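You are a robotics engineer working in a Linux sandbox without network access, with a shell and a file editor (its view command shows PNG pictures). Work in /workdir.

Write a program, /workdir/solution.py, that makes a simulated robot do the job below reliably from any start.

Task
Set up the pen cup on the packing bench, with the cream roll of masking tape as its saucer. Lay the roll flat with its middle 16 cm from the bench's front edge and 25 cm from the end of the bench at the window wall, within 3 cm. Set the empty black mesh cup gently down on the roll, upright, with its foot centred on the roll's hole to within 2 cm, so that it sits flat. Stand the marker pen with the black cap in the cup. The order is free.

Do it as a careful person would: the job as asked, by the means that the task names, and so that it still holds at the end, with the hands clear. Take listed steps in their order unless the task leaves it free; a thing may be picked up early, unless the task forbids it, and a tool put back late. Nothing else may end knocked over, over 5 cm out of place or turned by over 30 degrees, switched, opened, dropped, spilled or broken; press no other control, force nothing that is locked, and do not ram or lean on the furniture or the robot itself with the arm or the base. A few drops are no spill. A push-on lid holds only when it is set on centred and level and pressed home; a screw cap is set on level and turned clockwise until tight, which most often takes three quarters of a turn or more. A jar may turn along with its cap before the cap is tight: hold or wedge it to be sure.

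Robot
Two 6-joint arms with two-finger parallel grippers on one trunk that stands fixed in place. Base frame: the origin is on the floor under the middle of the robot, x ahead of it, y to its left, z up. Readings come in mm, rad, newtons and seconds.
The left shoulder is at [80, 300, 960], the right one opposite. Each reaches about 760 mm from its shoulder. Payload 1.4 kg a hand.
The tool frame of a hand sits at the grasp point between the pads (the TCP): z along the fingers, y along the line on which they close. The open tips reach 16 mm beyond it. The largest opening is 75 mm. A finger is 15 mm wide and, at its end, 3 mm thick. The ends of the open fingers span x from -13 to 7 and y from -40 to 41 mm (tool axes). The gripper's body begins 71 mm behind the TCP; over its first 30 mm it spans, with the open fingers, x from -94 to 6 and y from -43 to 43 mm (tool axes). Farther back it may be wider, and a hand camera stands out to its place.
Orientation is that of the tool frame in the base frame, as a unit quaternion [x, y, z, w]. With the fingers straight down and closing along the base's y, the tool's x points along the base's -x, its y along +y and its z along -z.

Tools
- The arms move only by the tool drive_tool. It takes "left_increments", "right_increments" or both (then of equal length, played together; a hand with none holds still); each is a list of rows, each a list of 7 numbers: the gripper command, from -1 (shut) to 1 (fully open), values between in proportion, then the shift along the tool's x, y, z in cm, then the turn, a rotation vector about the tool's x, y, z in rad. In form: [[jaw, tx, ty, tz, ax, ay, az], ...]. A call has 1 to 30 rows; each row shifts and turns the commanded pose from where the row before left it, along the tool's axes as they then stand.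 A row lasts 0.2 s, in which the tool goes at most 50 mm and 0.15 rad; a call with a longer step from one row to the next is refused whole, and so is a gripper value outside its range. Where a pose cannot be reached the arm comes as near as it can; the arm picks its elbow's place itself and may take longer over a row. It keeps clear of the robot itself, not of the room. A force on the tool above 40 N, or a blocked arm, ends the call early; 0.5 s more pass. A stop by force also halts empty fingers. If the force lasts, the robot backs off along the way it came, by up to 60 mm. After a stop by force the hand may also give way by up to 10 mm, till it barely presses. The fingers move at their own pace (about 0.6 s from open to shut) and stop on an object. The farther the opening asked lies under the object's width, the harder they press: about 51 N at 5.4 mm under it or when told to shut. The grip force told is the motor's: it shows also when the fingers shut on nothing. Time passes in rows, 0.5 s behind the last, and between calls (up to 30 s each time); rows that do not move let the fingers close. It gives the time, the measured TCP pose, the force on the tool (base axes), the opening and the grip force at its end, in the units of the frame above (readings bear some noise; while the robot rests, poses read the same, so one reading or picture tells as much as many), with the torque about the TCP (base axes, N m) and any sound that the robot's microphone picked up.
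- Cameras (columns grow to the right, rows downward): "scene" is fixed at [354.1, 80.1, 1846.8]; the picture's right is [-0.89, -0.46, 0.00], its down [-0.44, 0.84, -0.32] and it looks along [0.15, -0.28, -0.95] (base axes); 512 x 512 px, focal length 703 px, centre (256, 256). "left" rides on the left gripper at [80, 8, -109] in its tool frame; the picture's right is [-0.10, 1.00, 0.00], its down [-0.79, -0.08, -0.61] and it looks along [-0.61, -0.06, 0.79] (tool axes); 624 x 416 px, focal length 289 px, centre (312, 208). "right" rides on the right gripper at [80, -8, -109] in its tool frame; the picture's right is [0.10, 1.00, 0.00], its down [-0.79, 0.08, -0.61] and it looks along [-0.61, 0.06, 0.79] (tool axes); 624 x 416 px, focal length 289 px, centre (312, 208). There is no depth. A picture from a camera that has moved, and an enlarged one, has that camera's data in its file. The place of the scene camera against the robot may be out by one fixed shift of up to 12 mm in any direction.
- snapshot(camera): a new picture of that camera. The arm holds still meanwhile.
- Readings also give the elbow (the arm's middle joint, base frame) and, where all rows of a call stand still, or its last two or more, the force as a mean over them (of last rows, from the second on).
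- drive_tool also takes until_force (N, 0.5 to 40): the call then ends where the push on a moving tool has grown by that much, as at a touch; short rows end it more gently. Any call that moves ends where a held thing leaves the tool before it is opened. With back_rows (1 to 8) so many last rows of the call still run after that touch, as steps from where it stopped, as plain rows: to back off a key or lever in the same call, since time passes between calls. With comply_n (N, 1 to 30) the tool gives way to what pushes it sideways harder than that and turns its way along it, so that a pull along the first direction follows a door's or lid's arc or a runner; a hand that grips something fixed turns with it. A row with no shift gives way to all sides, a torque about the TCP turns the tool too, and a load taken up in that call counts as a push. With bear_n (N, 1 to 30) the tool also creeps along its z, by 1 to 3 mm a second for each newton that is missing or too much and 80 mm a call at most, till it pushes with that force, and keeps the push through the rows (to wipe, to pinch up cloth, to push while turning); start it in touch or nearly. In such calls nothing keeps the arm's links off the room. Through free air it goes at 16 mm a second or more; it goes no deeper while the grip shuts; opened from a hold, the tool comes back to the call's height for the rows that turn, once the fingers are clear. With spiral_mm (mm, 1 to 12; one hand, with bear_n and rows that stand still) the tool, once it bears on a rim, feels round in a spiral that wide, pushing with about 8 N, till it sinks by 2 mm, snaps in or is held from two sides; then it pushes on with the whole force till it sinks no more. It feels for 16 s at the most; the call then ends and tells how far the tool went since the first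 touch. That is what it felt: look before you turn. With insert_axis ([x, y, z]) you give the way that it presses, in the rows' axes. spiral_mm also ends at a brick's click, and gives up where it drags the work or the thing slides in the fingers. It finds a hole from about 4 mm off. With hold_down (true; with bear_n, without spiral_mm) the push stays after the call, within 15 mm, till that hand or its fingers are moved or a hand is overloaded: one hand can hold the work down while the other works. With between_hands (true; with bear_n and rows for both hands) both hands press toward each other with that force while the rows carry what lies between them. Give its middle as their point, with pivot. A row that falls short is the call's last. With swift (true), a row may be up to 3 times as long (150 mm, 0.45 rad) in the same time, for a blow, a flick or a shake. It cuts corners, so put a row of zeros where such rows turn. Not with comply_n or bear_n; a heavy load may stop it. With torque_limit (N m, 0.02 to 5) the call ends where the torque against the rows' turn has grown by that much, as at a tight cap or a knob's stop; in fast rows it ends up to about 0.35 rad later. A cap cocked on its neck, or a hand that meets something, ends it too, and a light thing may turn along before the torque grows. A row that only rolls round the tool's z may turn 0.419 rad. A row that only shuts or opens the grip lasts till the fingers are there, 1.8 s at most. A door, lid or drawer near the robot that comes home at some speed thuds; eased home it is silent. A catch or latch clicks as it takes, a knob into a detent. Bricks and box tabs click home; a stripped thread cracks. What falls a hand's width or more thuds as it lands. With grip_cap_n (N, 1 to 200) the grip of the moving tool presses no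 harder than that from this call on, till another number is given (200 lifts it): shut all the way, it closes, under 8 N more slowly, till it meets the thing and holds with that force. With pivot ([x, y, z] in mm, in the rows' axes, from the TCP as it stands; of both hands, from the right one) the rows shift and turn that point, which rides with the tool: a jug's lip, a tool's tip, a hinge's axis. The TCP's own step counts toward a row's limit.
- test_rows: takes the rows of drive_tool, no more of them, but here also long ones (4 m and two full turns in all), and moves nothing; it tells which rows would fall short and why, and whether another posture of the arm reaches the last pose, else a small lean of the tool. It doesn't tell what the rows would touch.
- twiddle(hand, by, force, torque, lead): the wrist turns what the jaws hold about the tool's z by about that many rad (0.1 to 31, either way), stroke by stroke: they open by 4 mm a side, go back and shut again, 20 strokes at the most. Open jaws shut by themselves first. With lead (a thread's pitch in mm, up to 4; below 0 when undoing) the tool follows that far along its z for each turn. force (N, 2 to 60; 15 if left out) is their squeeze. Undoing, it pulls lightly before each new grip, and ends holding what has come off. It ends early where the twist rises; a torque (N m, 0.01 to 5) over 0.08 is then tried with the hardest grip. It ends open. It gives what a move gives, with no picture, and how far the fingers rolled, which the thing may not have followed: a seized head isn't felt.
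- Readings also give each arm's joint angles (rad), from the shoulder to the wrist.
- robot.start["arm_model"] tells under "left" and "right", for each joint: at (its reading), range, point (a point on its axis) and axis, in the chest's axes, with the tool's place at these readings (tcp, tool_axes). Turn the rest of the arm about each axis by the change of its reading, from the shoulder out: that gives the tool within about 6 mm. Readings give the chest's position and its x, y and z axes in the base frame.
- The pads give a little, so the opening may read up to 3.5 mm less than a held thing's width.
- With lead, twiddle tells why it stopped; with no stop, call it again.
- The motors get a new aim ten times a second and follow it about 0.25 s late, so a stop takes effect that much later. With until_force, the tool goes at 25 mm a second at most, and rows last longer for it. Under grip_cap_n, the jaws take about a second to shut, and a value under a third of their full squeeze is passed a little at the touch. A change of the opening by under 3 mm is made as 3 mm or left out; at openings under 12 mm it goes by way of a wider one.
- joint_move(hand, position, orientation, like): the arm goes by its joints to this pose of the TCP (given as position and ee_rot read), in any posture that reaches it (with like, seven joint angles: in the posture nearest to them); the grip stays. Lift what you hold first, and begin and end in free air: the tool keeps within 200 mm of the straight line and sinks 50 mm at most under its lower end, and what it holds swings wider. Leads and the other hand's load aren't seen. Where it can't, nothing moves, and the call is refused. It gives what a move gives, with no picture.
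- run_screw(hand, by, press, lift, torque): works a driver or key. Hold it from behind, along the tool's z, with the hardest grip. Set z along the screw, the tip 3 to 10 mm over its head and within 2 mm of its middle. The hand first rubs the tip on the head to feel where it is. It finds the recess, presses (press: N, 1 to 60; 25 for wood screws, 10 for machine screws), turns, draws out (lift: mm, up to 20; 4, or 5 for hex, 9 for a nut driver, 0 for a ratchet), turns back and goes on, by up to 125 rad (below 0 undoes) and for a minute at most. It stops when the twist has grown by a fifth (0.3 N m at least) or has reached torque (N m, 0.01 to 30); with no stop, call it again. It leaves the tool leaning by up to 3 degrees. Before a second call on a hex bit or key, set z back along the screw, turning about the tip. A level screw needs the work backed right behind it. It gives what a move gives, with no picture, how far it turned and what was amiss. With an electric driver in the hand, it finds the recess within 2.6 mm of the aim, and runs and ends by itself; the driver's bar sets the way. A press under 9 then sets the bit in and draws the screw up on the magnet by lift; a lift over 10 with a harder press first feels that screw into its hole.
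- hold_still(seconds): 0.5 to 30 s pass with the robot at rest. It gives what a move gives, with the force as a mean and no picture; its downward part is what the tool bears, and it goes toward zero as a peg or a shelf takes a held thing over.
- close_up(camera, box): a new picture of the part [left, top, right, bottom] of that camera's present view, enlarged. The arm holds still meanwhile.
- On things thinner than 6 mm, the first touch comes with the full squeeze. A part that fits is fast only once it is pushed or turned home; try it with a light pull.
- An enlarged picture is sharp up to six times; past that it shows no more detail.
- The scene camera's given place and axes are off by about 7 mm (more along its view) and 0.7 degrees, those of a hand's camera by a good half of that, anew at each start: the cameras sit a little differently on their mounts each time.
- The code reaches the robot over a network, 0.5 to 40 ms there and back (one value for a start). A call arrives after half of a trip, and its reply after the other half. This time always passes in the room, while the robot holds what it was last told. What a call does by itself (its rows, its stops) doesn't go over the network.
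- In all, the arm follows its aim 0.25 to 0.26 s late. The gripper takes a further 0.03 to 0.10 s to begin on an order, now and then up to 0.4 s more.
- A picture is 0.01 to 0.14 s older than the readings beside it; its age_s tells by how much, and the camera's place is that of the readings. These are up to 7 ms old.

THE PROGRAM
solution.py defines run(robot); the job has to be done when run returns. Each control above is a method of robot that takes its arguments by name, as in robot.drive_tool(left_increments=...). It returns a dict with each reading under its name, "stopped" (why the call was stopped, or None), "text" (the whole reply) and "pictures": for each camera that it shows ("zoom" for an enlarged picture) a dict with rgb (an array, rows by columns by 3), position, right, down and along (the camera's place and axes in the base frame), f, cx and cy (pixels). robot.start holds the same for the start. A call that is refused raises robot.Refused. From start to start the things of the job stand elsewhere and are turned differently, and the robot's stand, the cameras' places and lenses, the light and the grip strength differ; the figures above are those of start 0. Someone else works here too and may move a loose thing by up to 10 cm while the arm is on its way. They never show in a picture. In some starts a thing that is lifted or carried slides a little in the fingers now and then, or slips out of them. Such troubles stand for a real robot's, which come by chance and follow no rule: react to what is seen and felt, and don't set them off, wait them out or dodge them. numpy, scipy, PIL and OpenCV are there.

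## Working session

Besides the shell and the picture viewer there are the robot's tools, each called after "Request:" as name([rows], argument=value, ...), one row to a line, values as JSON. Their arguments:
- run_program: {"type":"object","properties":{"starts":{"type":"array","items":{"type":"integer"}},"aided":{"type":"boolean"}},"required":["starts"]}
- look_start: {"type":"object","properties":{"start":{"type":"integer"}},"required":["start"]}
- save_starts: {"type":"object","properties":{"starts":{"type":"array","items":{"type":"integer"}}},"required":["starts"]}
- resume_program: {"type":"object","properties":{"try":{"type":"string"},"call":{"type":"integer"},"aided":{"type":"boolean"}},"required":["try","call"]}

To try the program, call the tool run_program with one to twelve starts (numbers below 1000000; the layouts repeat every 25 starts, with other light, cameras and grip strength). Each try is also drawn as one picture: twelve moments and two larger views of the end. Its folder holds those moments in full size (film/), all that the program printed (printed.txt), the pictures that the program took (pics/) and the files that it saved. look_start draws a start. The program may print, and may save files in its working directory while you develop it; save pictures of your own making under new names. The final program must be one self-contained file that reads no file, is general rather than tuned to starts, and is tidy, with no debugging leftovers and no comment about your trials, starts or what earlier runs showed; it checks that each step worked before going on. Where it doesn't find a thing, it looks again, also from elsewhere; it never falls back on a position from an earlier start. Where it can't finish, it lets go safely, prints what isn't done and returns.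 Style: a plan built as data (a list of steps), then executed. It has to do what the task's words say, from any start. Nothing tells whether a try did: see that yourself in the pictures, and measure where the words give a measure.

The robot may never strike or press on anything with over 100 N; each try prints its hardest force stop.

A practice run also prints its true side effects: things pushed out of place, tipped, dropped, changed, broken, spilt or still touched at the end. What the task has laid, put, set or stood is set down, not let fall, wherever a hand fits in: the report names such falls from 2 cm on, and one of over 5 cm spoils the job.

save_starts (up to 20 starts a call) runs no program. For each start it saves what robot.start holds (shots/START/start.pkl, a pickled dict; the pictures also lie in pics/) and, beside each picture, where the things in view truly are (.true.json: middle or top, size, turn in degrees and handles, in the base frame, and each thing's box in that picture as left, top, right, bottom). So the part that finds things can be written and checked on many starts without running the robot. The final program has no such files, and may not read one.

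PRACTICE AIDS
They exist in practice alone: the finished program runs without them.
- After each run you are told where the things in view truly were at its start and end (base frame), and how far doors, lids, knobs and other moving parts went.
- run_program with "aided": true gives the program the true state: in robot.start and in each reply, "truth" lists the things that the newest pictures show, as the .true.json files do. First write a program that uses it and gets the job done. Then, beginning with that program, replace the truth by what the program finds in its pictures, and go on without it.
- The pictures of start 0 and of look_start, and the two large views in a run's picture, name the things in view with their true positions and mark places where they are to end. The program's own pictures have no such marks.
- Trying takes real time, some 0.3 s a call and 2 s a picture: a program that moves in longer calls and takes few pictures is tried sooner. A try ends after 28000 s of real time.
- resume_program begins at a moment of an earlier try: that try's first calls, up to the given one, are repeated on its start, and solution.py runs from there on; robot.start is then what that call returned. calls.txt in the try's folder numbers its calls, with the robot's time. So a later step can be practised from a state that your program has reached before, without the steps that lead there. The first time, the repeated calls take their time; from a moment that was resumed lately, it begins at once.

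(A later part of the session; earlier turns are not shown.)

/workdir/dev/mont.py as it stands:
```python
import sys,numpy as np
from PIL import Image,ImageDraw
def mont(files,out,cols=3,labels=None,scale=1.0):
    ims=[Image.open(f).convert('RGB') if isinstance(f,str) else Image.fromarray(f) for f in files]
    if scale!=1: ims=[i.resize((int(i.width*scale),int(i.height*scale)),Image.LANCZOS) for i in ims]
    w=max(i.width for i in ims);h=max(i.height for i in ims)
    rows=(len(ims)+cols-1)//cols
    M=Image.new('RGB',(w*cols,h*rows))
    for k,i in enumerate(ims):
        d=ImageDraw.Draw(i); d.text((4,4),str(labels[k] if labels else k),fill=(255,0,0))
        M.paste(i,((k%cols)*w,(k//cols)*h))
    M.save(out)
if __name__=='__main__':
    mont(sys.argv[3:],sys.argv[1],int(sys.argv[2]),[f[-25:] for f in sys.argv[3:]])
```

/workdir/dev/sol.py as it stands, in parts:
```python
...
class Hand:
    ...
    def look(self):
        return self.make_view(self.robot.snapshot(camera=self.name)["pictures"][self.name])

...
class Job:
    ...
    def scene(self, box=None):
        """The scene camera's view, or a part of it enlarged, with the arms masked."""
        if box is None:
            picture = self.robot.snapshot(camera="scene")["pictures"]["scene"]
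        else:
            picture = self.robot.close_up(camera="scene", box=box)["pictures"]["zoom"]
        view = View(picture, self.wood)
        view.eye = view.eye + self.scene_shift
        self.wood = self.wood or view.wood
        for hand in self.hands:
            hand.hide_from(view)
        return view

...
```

View /workdir/view/a.png

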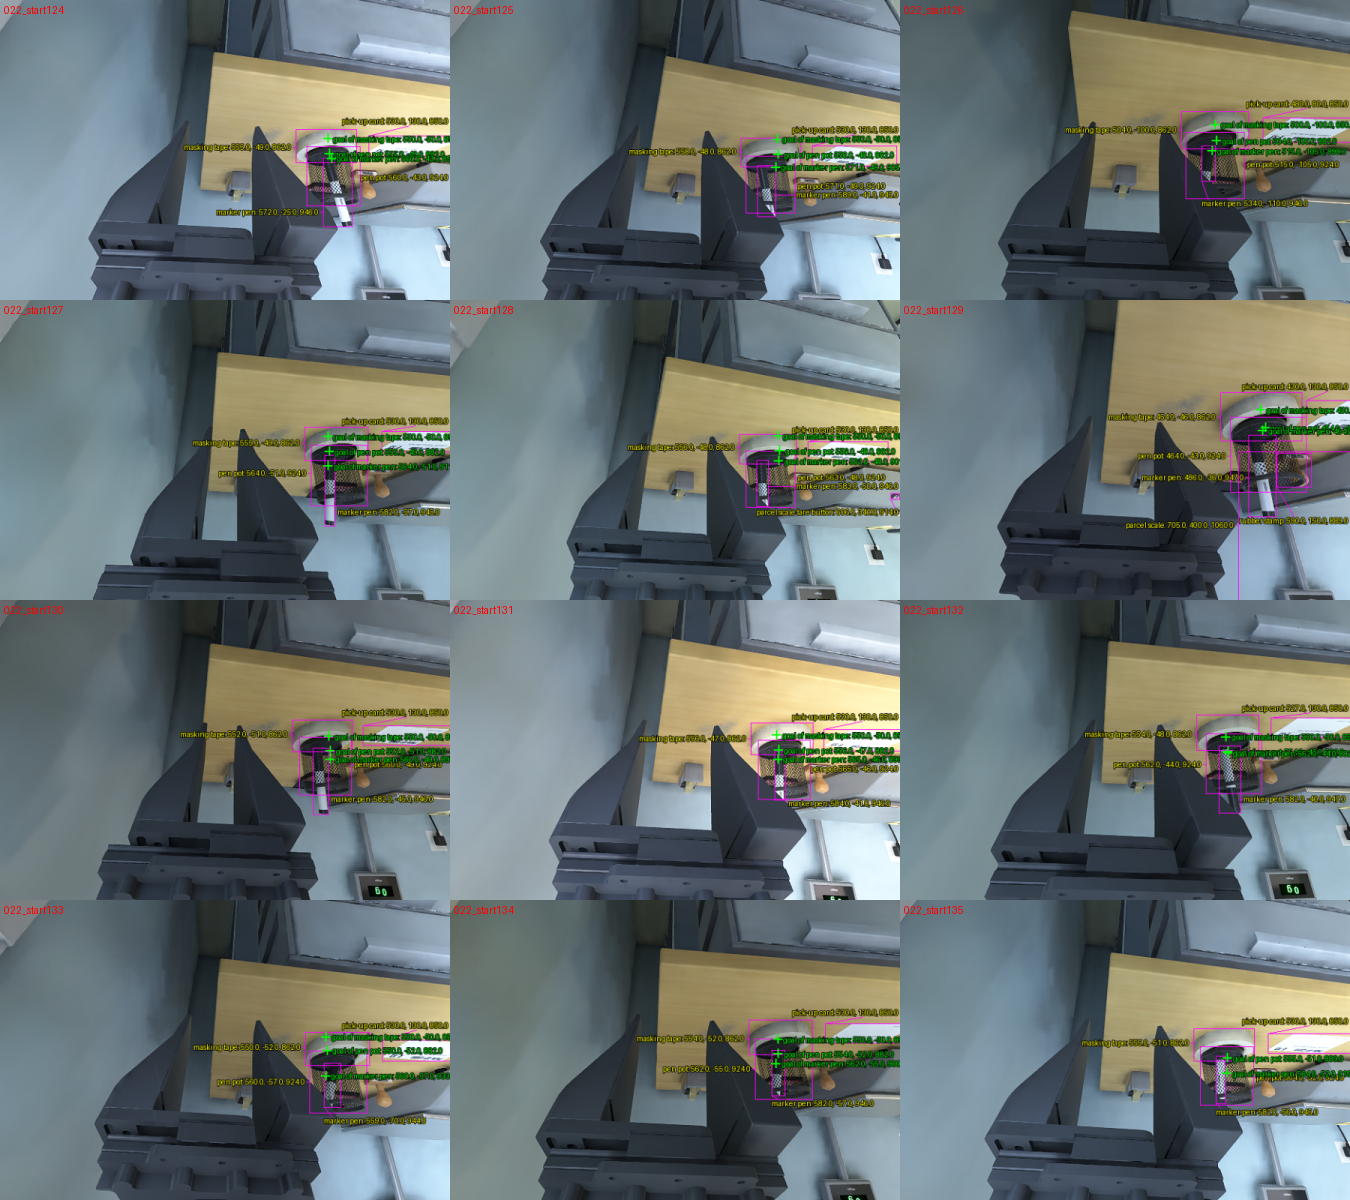

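View /workdir/runs/022_start132/film.png

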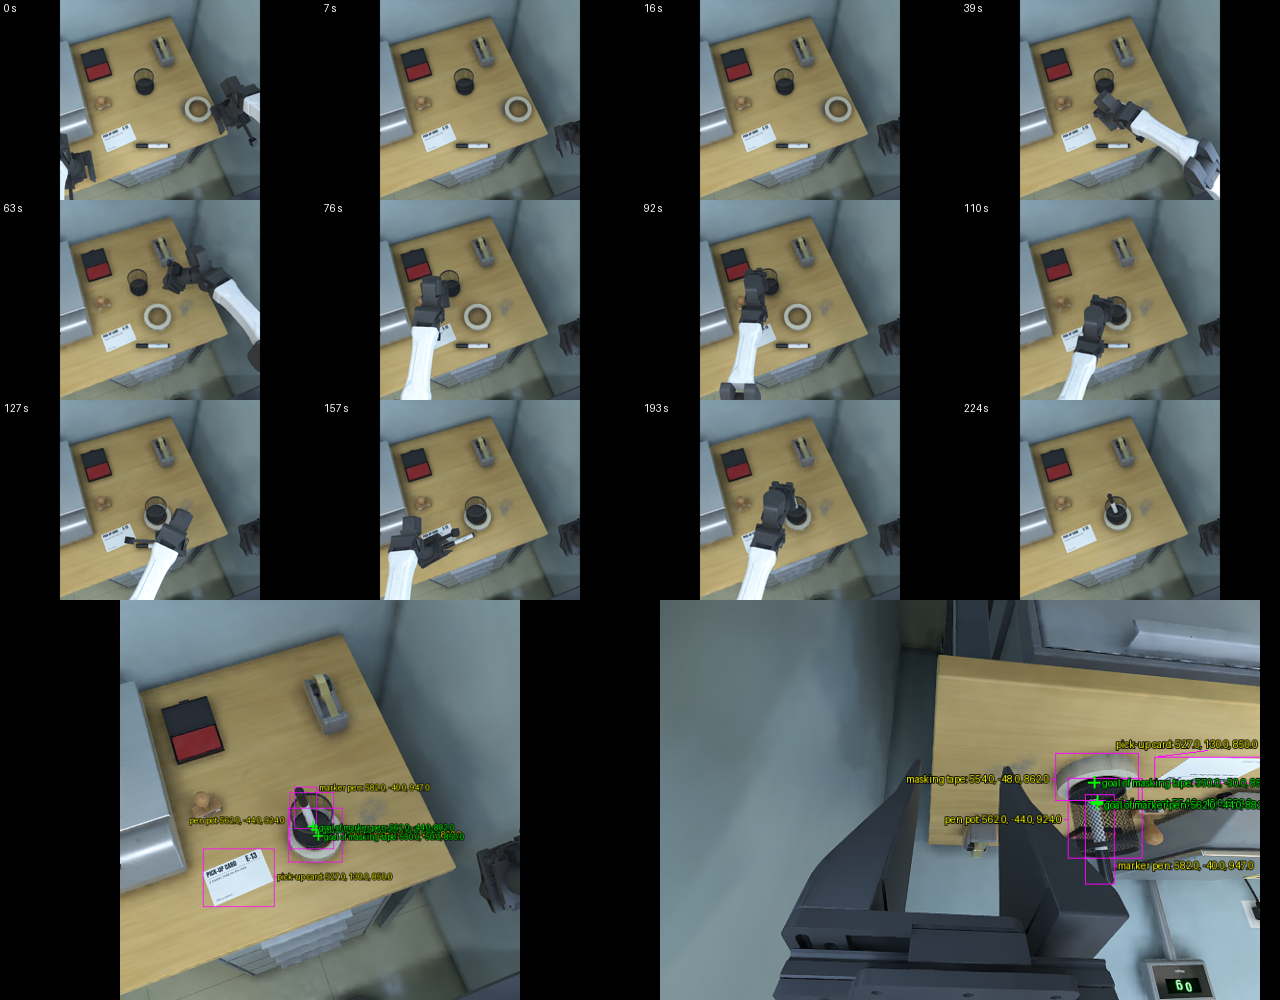

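Request:
run_program(starts=[136,137,138,139,140,141,142,143,144,145,146,147])

```text
start 136: the program ran to its end; ended at 158 s after 146 calls; force stops 0; side effects: none; picture: runs/023_start136/film.png
truly, at the start (base frame, mm): masking tape middle [499.0, -211.0, 862.0], turned 12.0 degrees; pen pot middle [684.0, -85.0, 899.0], turned 152.0 degrees; marker pen middle [387.0, -82.0, 859.0], turned 99.0 degrees; pick-up card middle [480.0, 130.0, 850.0], turned -86.0 degrees; rubber stamp middle [640.0, 150.0, 889.0], turned -82.0 degrees; parcel scale middle [755.0, 400.0, 1060.0], turned -90.0 degrees; top drawer middle [561.0, 30.0, 641.0], slid to 0.0 (shut 0.0, open 328.0); tape dispenser middle [800.0, -180.0, 886.0], turned 0.0 degrees; ink pad middle [804.0, 130.0, 857.0], turned -90.0 degrees
truly, at the end (base frame, mm): masking tape middle [505.0, -51.0, 862.0], turned 32.0 degrees; pen pot middle [513.0, -47.0, 924.0], turned 166.0 degrees; marker pen middle [532.0, -41.0, 946.0], turned -158.0 degrees; pick-up card middle [480.0, 130.0, 850.0], turned -86.0 degrees
truly, parts that move: top drawer slides from 0 (shut) to 328 (open) mm: 0 at the start, 0 to 0 on the way, 0 at the end; parcel scale tare button slides from 0 (shut) to 2 (open) mm: -0 at the start, -0 to -0 on the way, -0 at the end; ink pad lid turns from 0 (shut) to 170 (open) degrees: 170 at the start, 170 to 170 on the way, 170 at the end; second drawer slides from 0 (shut) to 328 (open) mm: 0 at the start, 0 to 0 on the way, 0 at the end
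lay the roll at its place
set the cup on the roll
stand the pen in the cup
all done

start 137: the program ran to its end; ended at 440 s after 398 calls; force stops 0; side effects: pen pot tipped; picture: runs/023_start137/film.png
truly, at the start (base frame, mm): masking tape middle [445.0, -238.0, 862.0], turned -15.0 degrees; pen pot middle [700.0, -222.0, 899.0], turned 178.0 degrees; marker pen middle [419.0, 70.0, 859.0], turned -102.0 degrees; pick-up card middle [530.0, 130.0, 850.0], turned -86.0 degrees; rubber stamp middle [690.0, 150.0, 889.0], turned -82.0 degrees; calculator middle [539.0, 65.0, 600.0], turned -60.0 degrees; top drawer middle [611.0, 30.0, 641.0], slid to 0.0 (shut 0.0, open 328.0); parcel scale middle [805.0, 400.0, 1060.0], turned -90.0 degrees
truly, at the end (base frame, mm): masking tape middle [551.0, -46.0, 862.0], turned -3.0 degrees; pen pot middle [446.0, -153.0, 890.0], turned 151.0 degrees; marker pen middle [419.0, 70.0, 859.0], turned -102.0 degrees; pick-up card middle [530.0, 130.0, 850.0], turned -86.0 degrees
truly, parts that move: top drawer slides from 0 (shut) to 328 (open) mm: 0 at the start, 0 to 0 on the way, 0 at the end; parcel scale tare button slides from 0 (shut) to 2 (open) mm: -0 at the start, -0 to -0 on the way, -0 at the end; ink pad lid turns from 0 (shut) to 170 (open) degrees: 170 at the start, 170 to 170 on the way, 170 at the end; second drawer slides from 0 (shut) to 328 (open) mm: 0 at the start, 0 to 0 on the way, 0 at the end
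lay the roll at its place
set the cup on the roll
the roll has been moved by 67 mm
lay the roll at its place
the right hand was stopped: stopped in row 9 (right hand): the held thing left the tool; the commanded pose is now the measured one
lay the roll at its place
there is no clear way for the right hand
lay the roll at its place
there is no clear way for the right hand
lay the roll at its place
there is no clear way for the right hand
lay the roll at its place
there is no clear way for the right hand
lay the roll at its place
set the cup on the roll
the right hand has no place to see the cup from
set the cup on the roll
the right hand has no place to see the cup from
set the cup on the roll
the right hand has no place to see the cup from
set the cup on the roll
the right hand has no place to see the cup from
set the cup on the roll
the right hand has no place to see the cup from
set the cup on the roll
the right hand has no place to see the cup from
not done: set the cup on the roll
not done: stand the pen in the cup

start 138: the program ran to its end; ended at 168 s after 153 calls; force stops 0; side effects: none; picture: runs/023_start138/film.png
truly, at the start (base frame, mm): masking tape middle [448.0, -249.0, 862.0], turned -155.0 degrees; pen pot middle [691.0, -153.0, 899.0], turned -8.0 degrees; marker pen middle [410.0, -66.0, 859.0], turned -85.0 degrees; pick-up card middle [530.0, 80.0, 850.0], turned -86.0 degrees; rubber stamp middle [690.0, 100.0, 889.0], turned -82.0 degrees; parcel scale middle [805.0, 350.0, 1060.0], turned -90.0 degrees; calculator middle [539.0, 15.0, 600.0], turned -60.0 degrees
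truly, at the end (base frame, mm): masking tape middle [552.0, -99.0, 862.0], turned -136.0 degrees; pen pot middle [558.0, -96.0, 924.0], turned -36.0 degrees; marker pen middle [577.0, -85.0, 946.0], turned -158.0 degrees
truly, parts that move: top drawer slides from 0 (shut) to 328 (open) mm: 0 at the start, 0 to 0 on the way, 0 at the end; parcel scale tare button slides from 0 (shut) to 2 (open) mm: -0 at the start, -0 to -0 on the way, -0 at the end; ink pad lid turns from 0 (shut) to 170 (open) degrees: 170 at the start, 170 to 170 on the way, 170 at the end; second drawer slides from 0 (shut) to 328 (open) mm: 0 at the start, 0 to 0 on the way, 0 at the end
lay the roll at its place
set the cup on the roll
the cup has been moved by 80 mm
stand the pen in the cup
all done

start 139: the program ran to its end; ended at 200 s after 170 calls; force stops 0; side effects: none; picture: runs/023_start139/film.png
truly, at the start (base frame, mm): masking tape middle [536.0, -198.0, 862.0], turned 75.0 degrees; pen pot middle [669.0, -309.0, 899.0], turned 7.0 degrees; marker pen middle [427.0, -92.0, 859.0], turned -81.0 degrees; parcel scale tare button middle [606.0, 290.0, 914.0], slid to -0.0 (shut 0.0, open 2.0); pick-up card middle [530.0, 80.0, 850.0], turned -86.0 degrees; rubber stamp middle [690.0, 100.0, 889.0], turned -82.0 degrees; parcel scale middle [805.0, 350.0, 1060.0], turned -90.0 degrees; top drawer middle [611.0, -20.0, 641.0], slid to 0.0 (shut 0.0, open 328.0)
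truly, at the end (base frame, mm): masking tape middle [554.0, -99.0, 862.0], turned 81.0 degrees; pen pot middle [564.0, -100.0, 924.0], turned 25.0 degrees; marker pen middle [584.0, -101.0, 946.0], turned -176.0 degrees; parcel scale tare button middle [606.0, 290.0, 914.0], slid to -0.0 (shut 0.0, open 2.0); pick-up card middle [530.0, 80.0, 850.0], turned -86.0 degrees
truly, parts that move: parcel scale tare button slides from 0 (shut) to 2 (open) mm: -0 at the start, -0 to -0 on the way, -0 at the end; top drawer slides from 0 (shut) to 328 (open) mm: 0 at the start, 0 to 0 on the way, 0 at the end; ink pad lid turns from 0 (shut) to 170 (open) degrees: 170 at the start, 170 to 170 on the way, 170 at the end; second drawer slides from 0 (shut) to 328 (open) mm: 0 at the start, 0 to 0 on the way, 0 at the end
lay the roll at its place
set the cup on the roll
stand the pen in the cup
the hand doesn't see the pen
stand the pen in the cup
all done

start 140: the program ran to its end; ended at 170 s after 153 calls; force stops 0; side effects: none; picture: runs/023_start140/film.png
truly, at the start (base frame, mm): masking tape middle [542.0, -155.0, 862.0], turned 116.0 degrees; pen pot middle [695.0, -228.0, 899.0], turned -150.0 degrees; marker pen middle [427.0, 37.0, 859.0], turned -95.0 degrees; pick-up card middle [530.0, 130.0, 850.0], turned -86.0 degrees; rubber stamp middle [690.0, 150.0, 889.0], turned -82.0 degrees; top drawer middle [611.0, 30.0, 641.0], slid to 0.0 (shut 0.0, open 328.0); parcel scale middle [805.0, 400.0, 1060.0], turned -90.0 degrees
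truly, at the end (base frame, mm): masking tape middle [551.0, -46.0, 862.0], turned 128.0 degrees; pen pot middle [559.0, -44.0, 924.0], turned -140.0 degrees; marker pen middle [584.0, -40.0, 947.0], turned -146.0 degrees; pick-up card middle [530.0, 130.0, 850.0], turned -86.0 degrees
truly, parts that move: top drawer slides from 0 (shut) to 328 (open) mm: 0 at the start, 0 to 0 on the way, 0 at the end; parcel scale tare button slides from 0 (shut) to 2 (open) mm: -0 at the start, -0 to -0 on the way, -0 at the end; ink pad lid turns from 0 (shut) to 170 (open) degrees: 170 at the start, 170 to 170 on the way, 170 at the end; second drawer slides from 0 (shut) to 328 (open) mm: 0 at the start, 0 to 0 on the way, 0 at the end
lay the roll at its place
set the cup on the roll
stand the pen in the cup
all done

start 141: the program ran to its end; ended at 168 s after 154 calls; force stops 0; side effects: none; picture: runs/023_start141/film.png
truly, at the start (base frame, mm): masking tape middle [481.0, -273.0, 862.0], turned 7.0 degrees; pen pot middle [681.0, -138.0, 899.0], turned -11.0 degrees; marker pen middle [380.0, -95.0, 859.0], turned 106.0 degrees; parcel scale tare button middle [556.0, 290.0, 914.0], slid to -0.0 (shut 0.0, open 2.0); pick-up card middle [480.0, 80.0, 850.0], turned -86.0 degrees; rubber stamp middle [640.0, 100.0, 889.0], turned -82.0 degrees; parcel scale middle [755.0, 350.0, 1060.0], turned -90.0 degrees; tape dispenser middle [800.0, -230.0, 886.0], turned 0.0 degrees; top drawer middle [561.0, -20.0, 641.0], slid to 0.0 (shut 0.0, open 328.0)
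truly, at the end (base frame, mm): masking tape middle [504.0, -104.0, 862.0], turned 28.0 degrees; pen pot middle [515.0, -112.0, 924.0], turned -10.0 degrees; marker pen middle [537.0, -115.0, 947.0], turned 142.0 degrees; parcel scale tare button middle [556.0, 290.0, 914.0], slid to -0.0 (shut 0.0, open 2.0); pick-up card middle [480.0, 80.0, 850.0], turned -86.0 degrees
truly, parts that move: parcel scale tare button slides from 0 (shut) to 2 (open) mm: -0 at the start, -0 to -0 on the way, -0 at the end; top drawer slides from 0 (shut) to 328 (open) mm: 0 at the start, 0 to 0 on the way, 0 at the end; ink pad lid turns from 0 (shut) to 170 (open) degrees: 170 at the start, 170 to 170 on the way, 170 at the end; second drawer slides from 0 (shut) to 328 (open) mm: 0 at the start, 0 to 0 on the way, 0 at the end
lay the roll at its place
set the cup on the roll
stand the pen in the cup
all done

start 142: the program ran to its end; ended at 155 s after 144 calls; force stops 0; side effects: none; picture: runs/023_start142/film.png
truly, at the start (base frame, mm): masking tape middle [484.0, -130.0, 862.0], turned 94.0 degrees; pen pot middle [633.0, -194.0, 899.0], turned -33.0 degrees; marker pen middle [361.0, 21.0, 859.0], turned -80.0 degrees; pick-up card middle [480.0, 130.0, 850.0], turned -86.0 degrees; rubber stamp middle [640.0, 150.0, 889.0], turned -82.0 degrees; parcel scale middle [755.0, 400.0, 1060.0], turned -90.0 degrees; top drawer middle [561.0, 30.0, 641.0], slid to 0.0 (shut 0.0, open 328.0); tape dispenser middle [800.0, -180.0, 886.0], turned 0.0 degrees; ink pad middle [804.0, 130.0, 857.0], turned -90.0 degrees
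truly, at the end (base frame, mm): masking tape middle [502.0, -47.0, 862.0], turned 96.0 degrees; pen pot middle [508.0, -52.0, 924.0], turned -13.0 degrees; marker pen middle [526.0, -57.0, 946.0], turned 150.0 degrees; pick-up card middle [480.0, 130.0, 850.0], turned -86.0 degrees
truly, parts that move: top drawer slides from 0 (shut) to 328 (open) mm: 0 at the start, 0 to 0 on the way, 0 at the end; parcel scale tare button slides from 0 (shut) to 2 (open) mm: -0 at the start, -0 to -0 on the way, -0 at the end; second drawer slides from 0 (shut) to 328 (open) mm: 0 at the start, 0 to 0 on the way, 0 at the end; ink pad lid turns from 0 (shut) to 170 (open) degrees: 170 at the start, 170 to 170 on the way, 170 at the end
lay the roll at its place
set the cup on the roll
stand the pen in the cup
all done

start 143: the program ran to its end; ended at 181 s after 161 calls; force stops 0; side effects: none; picture: runs/023_start143/film.png
truly, at the start (base frame, mm): masking tape middle [496.0, -233.0, 862.0], turned 65.0 degrees; pen pot middle [667.0, -259.0, 899.0], turned -69.0 degrees; marker pen middle [464.0, 56.0, 859.0], turned -100.0 degrees; parcel scale tare button middle [606.0, 290.0, 914.0], slid to -0.0 (shut 0.0, open 2.0); pick-up card middle [530.0, 80.0, 850.0], turned -86.0 degrees; rubber stamp middle [690.0, 100.0, 889.0], turned -82.0 degrees; parcel scale middle [805.0, 350.0, 1060.0], turned -90.0 degrees; top drawer middle [611.0, -20.0, 641.0], slid to 0.0 (shut 0.0, open 328.0)
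truly, at the end (base frame, mm): masking tape middle [553.0, -95.0, 862.0], turned 74.0 degrees; pen pot middle [562.0, -92.0, 924.0], turned -59.0 degrees; marker pen middle [585.0, -92.0, 946.0], turned -151.0 degrees; parcel scale tare button middle [606.0, 290.0, 914.0], slid to -0.0 (shut 0.0, open 2.0); pick-up card middle [529.0, 80.0, 850.0], turned -86.0 degrees
truly, parts that move: parcel scale tare button slides from 0 (shut) to 2 (open) mm: -0 at the start, -0 to -0 on the way, -0 at the end; top drawer slides from 0 (shut) to 328 (open) mm: 0 at the start, 0 to 0 on the way, 0 at the end; ink pad lid turns from 0 (shut) to 170 (open) degrees: 170 at the start, 170 to 170 on the way, 170 at the end; second drawer slides from 0 (shut) to 328 (open) mm: 0 at the start, 0 to 0 on the way, 0 at the end
lay the roll at its place
set the cup on the roll
stand the pen in the cup
all done

start 144: the program ran to its end; ended at 174 s after 149 calls; force stops 0; side effects: none; picture: runs/023_start144/film.png
truly, at the start (base frame, mm): masking tape middle [558.0, -181.0, 862.0], turned 82.0 degrees; pen pot middle [696.0, -66.0, 899.0], turned 162.0 degrees; marker pen middle [427.0, -17.0, 859.0], turned -119.0 degrees; pick-up card middle [530.0, 130.0, 850.0], turned -86.0 degrees; rubber stamp middle [690.0, 150.0, 889.0], turned -82.0 degrees; top drawer middle [611.0, 30.0, 641.0], slid to 0.0 (shut 0.0, open 328.0); parcel scale middle [805.0, 400.0, 1060.0], turned -90.0 degrees
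truly, at the end (base frame, mm): masking tape middle [554.0, -48.0, 862.0], turned 97.0 degrees; pen pot middle [560.0, -49.0, 924.0], turned 167.0 degrees; marker pen middle [581.0, -52.0, 946.0], turned 164.0 degrees; parcel scale tare button middle [606.0, 340.0, 914.0], slid to -0.0 (shut 0.0, open 2.0); pick-up card middle [530.0, 130.0, 850.0], turned -86.0 degrees
truly, parts that move: top drawer slides from 0 (shut) to 328 (open) mm: 0 at the start, 0 to 0 on the way, 0 at the end; parcel scale tare button slides from 0 (shut) to 2 (open) mm: -0 at the start, -0 to -0 on the way, -0 at the end; ink pad lid turns from 0 (shut) to 170 (open) degrees: 170 at the start, 170 to 170 on the way, 170 at the end; second drawer slides from 0 (shut) to 328 (open) mm: 0 at the start, 0 to 0 on the way, 0 at the end
lay the roll at its place
set the cup on the roll
stand the pen in the cup
all done

start 145: the program ran to its end; ended at 173 s after 152 calls; force stops 0; side effects: none; picture: runs/023_start145/film.png
truly, at the start (base frame, mm): masking tape middle [451.0, -175.0, 862.0], turned 115.0 degrees; pen pot middle [631.0, -207.0, 899.0], turned 14.0 degrees; marker pen middle [421.0, 49.0, 859.0], turned -59.0 degrees; parcel scale tare button middle [606.0, 340.0, 914.0], slid to -0.0 (shut 0.0, open 2.0); pick-up card middle [530.0, 130.0, 850.0], turned -86.0 degrees; rubber stamp middle [690.0, 150.0, 889.0], turned -82.0 degrees; top drawer middle [611.0, 30.0, 641.0], slid to 0.0 (shut 0.0, open 328.0); parcel scale middle [805.0, 400.0, 1060.0], turned -90.0 degrees
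truly, at the end (base frame, mm): masking tape middle [549.0, -45.0, 862.0], turned 115.0 degrees; pen pot middle [557.0, -45.0, 924.0], turned 24.0 degrees; marker pen middle [577.0, -44.0, 947.0], turned 174.0 degrees; parcel scale tare button middle [606.0, 340.0, 914.0], slid to -0.0 (shut 0.0, open 2.0); pick-up card middle [530.0, 130.0, 850.0], turned -86.0 degrees
truly, parts that move: parcel scale tare button slides from 0 (shut) to 2 (open) mm: -0 at the start, -0 to -0 on the way, -0 at the end; top drawer slides from 0 (shut) to 328 (open) mm: 0 at the start, 0 to 0 on the way, 0 at the end; ink pad lid turns from 0 (shut) to 170 (open) degrees: 170 at the start, 170 to 170 on the way, 170 at the end; second drawer slides from 0 (shut) to 328 (open) mm: 0 at the start, 0 to 0 on the way, 0 at the end
lay the roll at its place
the roll has been moved by 90 mm
set the cup on the roll
stand the pen in the cup
all done

start 146: the program ran to its end; ended at 183 s after 159 calls; force stops 0; side effects: none; picture: runs/023_start146/film.png
truly, at the start (base frame, mm): masking tape middle [459.0, -133.0, 862.0], turned 1.0 degrees; pen pot middle [585.0, -218.0, 899.0], turned -59.0 degrees; marker pen middle [366.0, 63.0, 859.0], turned 91.0 degrees; pick-up card middle [430.0, 130.0, 850.0], turned -86.0 degrees; rubber stamp middle [590.0, 150.0, 889.0], turned -82.0 degrees; parcel scale middle [705.0, 400.0, 1060.0], turned -90.0 degrees; tape dispenser middle [750.0, -180.0, 886.0], turned 0.0 degrees; top drawer middle [511.0, 30.0, 641.0], slid to 0.0 (shut 0.0, open 328.0); ink pad middle [754.0, 130.0, 857.0], turned -90.0 degrees
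truly, at the end (base frame, mm): masking tape middle [456.0, -51.0, 862.0], turned 12.0 degrees; pen pot middle [466.0, -55.0, 924.0], turned -33.0 degrees; marker pen middle [485.0, -67.0, 946.0], turned 164.0 degrees; parcel scale tare button middle [506.0, 340.0, 914.0], slid to -0.0 (shut 0.0, open 2.0); pick-up card middle [430.0, 130.0, 850.0], turned -86.0 degrees; rubber stamp middle [590.0, 150.0, 889.0], turned -82.0 degrees; parcel scale middle [705.0, 400.0, 1060.0], turned -90.0 degrees
truly, parts that move: top drawer slides from 0 (shut) to 328 (open) mm: 0 at the start, 0 to 0 on the way, 0 at the end; parcel scale tare button slides from 0 (shut) to 2 (open) mm: -0 at the start, -0 to -0 on the way, -0 at the end; ink pad lid turns from 0 (shut) to 170 (open) degrees: 170 at the start, 170 to 170 on the way, 170 at the end
lay the roll at its place
the roll has been moved by 41 mm
the roll has been moved by 27 mm
set the cup on the roll
stand the pen in the cup
all done

start 147: the program ran to its end; ended at 182 s after 162 calls; force stops 0; side effects: none; picture: runs/023_start147/film.png
truly, at the start (base frame, mm): masking tape middle [540.0, -194.0, 862.0], turned -30.0 degrees; pen pot middle [700.0, -264.0, 899.0], turned 75.0 degrees; marker pen middle [437.0, 7.0, 859.0], turned 102.0 degrees; parcel scale tare button middle [606.0, 340.0, 914.0], slid to -0.0 (shut 0.0, open 2.0); pick-up card middle [530.0, 130.0, 850.0], turned -86.0 degrees; rubber stamp middle [690.0, 150.0, 889.0], turned -82.0 degrees; top drawer middle [611.0, 30.0, 641.0], slid to 0.0 (shut 0.0, open 328.0); parcel scale middle [805.0, 400.0, 1060.0], turned -90.0 degrees
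truly, at the end (base frame, mm): masking tape middle [554.0, -52.0, 862.0], turned -15.0 degrees; pen pot middle [567.0, -59.0, 924.0], turned 88.0 degrees; marker pen middle [581.0, -67.0, 945.0], turned 144.0 degrees; parcel scale tare button middle [606.0, 340.0, 914.0], slid to -0.0 (shut 0.0, open 2.0); pick-up card middle [530.0, 130.0, 850.0], turned -86.0 degrees
truly, parts that move: parcel scale tare button slides from 0 (shut) to 2 (open) mm: -0 at the start, -0 to -0 on the way, -0 at the end; top drawer slides from 0 (shut) to 328 (open) mm: 0 at the start, 0 to 0 on the way, 0 at the end; ink pad lid turns from 0 (shut) to 170 (open) degrees: 170 at the start, 170 to 170 on the way, 170 at the end; second drawer slides from 0 (shut) to 328 (open) mm: 0 at the start, 0 to 0 on the way, 0 at the end
lay the roll at its place
set the cup on the roll
stand the pen in the cup
all done
```

View /workdir/runs/023_start137/film.png

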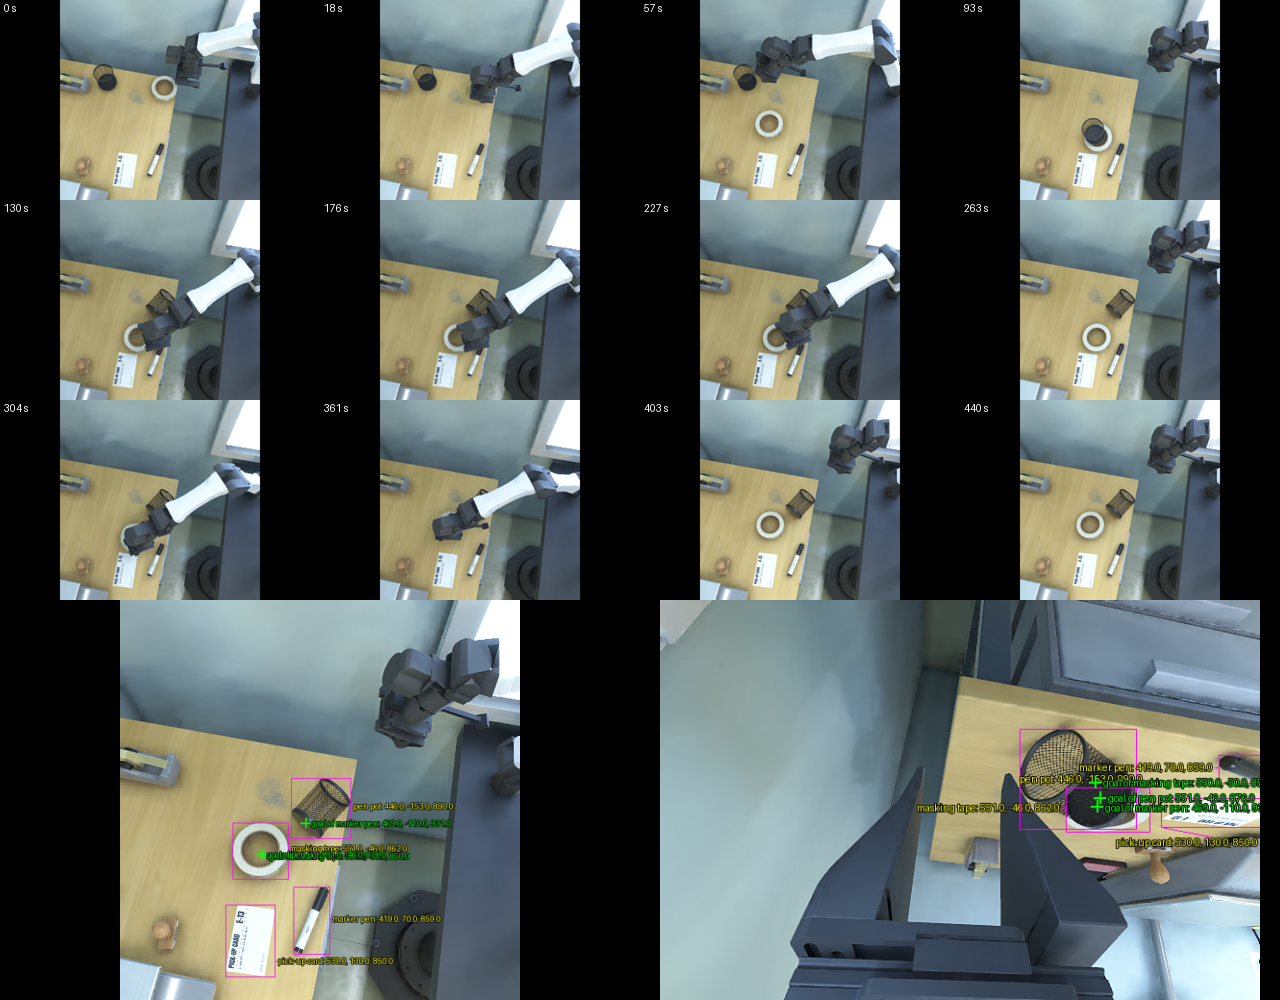

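```bash
cd /workdir; grep -v drive_tool runs/023_start137/calls.txt | head -70 | sed 's/ s / /; s/snapshot/S/; s/close_up/Z/' | tr '\n' ';'; echo; ls runs/023_start137/pics | grep png | head -70 | tr '\n' ' '
```

```text
3 5.7 S;4 5.7 S;5 6.1 Z;6 6.3 S;7 6.3 S;8 6.7 Z;9 7.3 Z;10 8.6 Z;13 12.0 S;14 12.1 S;17 15.2 S;22 19.9 S;32 30.0 S;33 30.1 S;35 33.8 S;36 33.9 S;50 50.4 S;51 50.7 Z;52 51.3 Z;53 52.7 Z;56 57.2 S;57 57.3 S;60 61.2 S;63 63.7 S;68 69.2 S;69 69.4 S;73 74.9 S;74 75.1 S;78 79.0 S;79 79.2 S;91 93.0 S;92 93.3 Z;93 93.8 Z;94 95.0 Z;97 99.8 S;98 99.8 S;100 102.8 S;103 105.4 S;110 111.8 S;111 112.1 S;116 120.9 S;117 121.2 Z;118 122.5 Z;119 123.8 Z;120 124.3 Z;121 125.5 Z;124 130.5 S;125 130.5 S;128 133.5 S;133 137.9 S;140 145.2 S;141 145.3 S;157 166.7 S;158 167.0 Z;159 168.2 Z;160 169.5 Z;161 169.9 Z;162 171.1 Z;165 176.0 S;166 176.0 S;169 179.1 S;175 184.5 S;181 190.8 S;182 191.0 S;204 217.5 S;205 217.8 Z;206 219.0 Z;207 220.2 Z;208 220.7 Z;209 221.8 Z;
000_left.png 000_right.png 000_scene.png 004_scene.png 005_scene.png 006_zoom.png 007_scene.png 008_scene.png 009_zoom.png 010_zoom.png 011_zoom.png 015_right.png 016_scene.png 019_right.png 025_right.png 037_right.png 038_scene.png 040_right.png 041_scene.png 057_scene.png 058_zoom.png 059_zoom.png 060_zoom.png 064_right.png 065_scene.png 068_right.png 072_right.png 078_right.png 079_scene.png 084_right.png 085_scene.png 089_right.png 090_scene.png 104_scene.png 105_zoom.png 106_zoom.png 107_zoom.png 111_right.png 112_scene.png 114_right.png 118_right.png 126_right.png 127_scene.png 133_scene.png 134_zoom.png 135_zoom.png 136_zoom.png 137_zoom.png 138_zoom.png 142_right.png 143_scene.png 146_right.png 152_right.png 160_right.png 161_scene.png 179_scene.png 180_zoom.png 181_zoom.png 182_zoom.png 183_zoom.png 184_zoom.png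 188_right.png 189_scene.png 192_right.png 198_right.png 205_right.png 206_scene.png 230_scene.png 231_zoom.png 232_zoom.png 
```

```bash
cd /workdir && python3 - <<'EOF'
import sys; sys.path.insert(0,'dev')
from mont import mont
d='runs/023_start137/pics/'
fs=[d+n+'_scene.png' for n in ('065','079','085','090','104','127','133','161')]
mont(fs,'view/a.png',4,[f[-13:] for f in fs])
EOF
```

```text
(no output)
```

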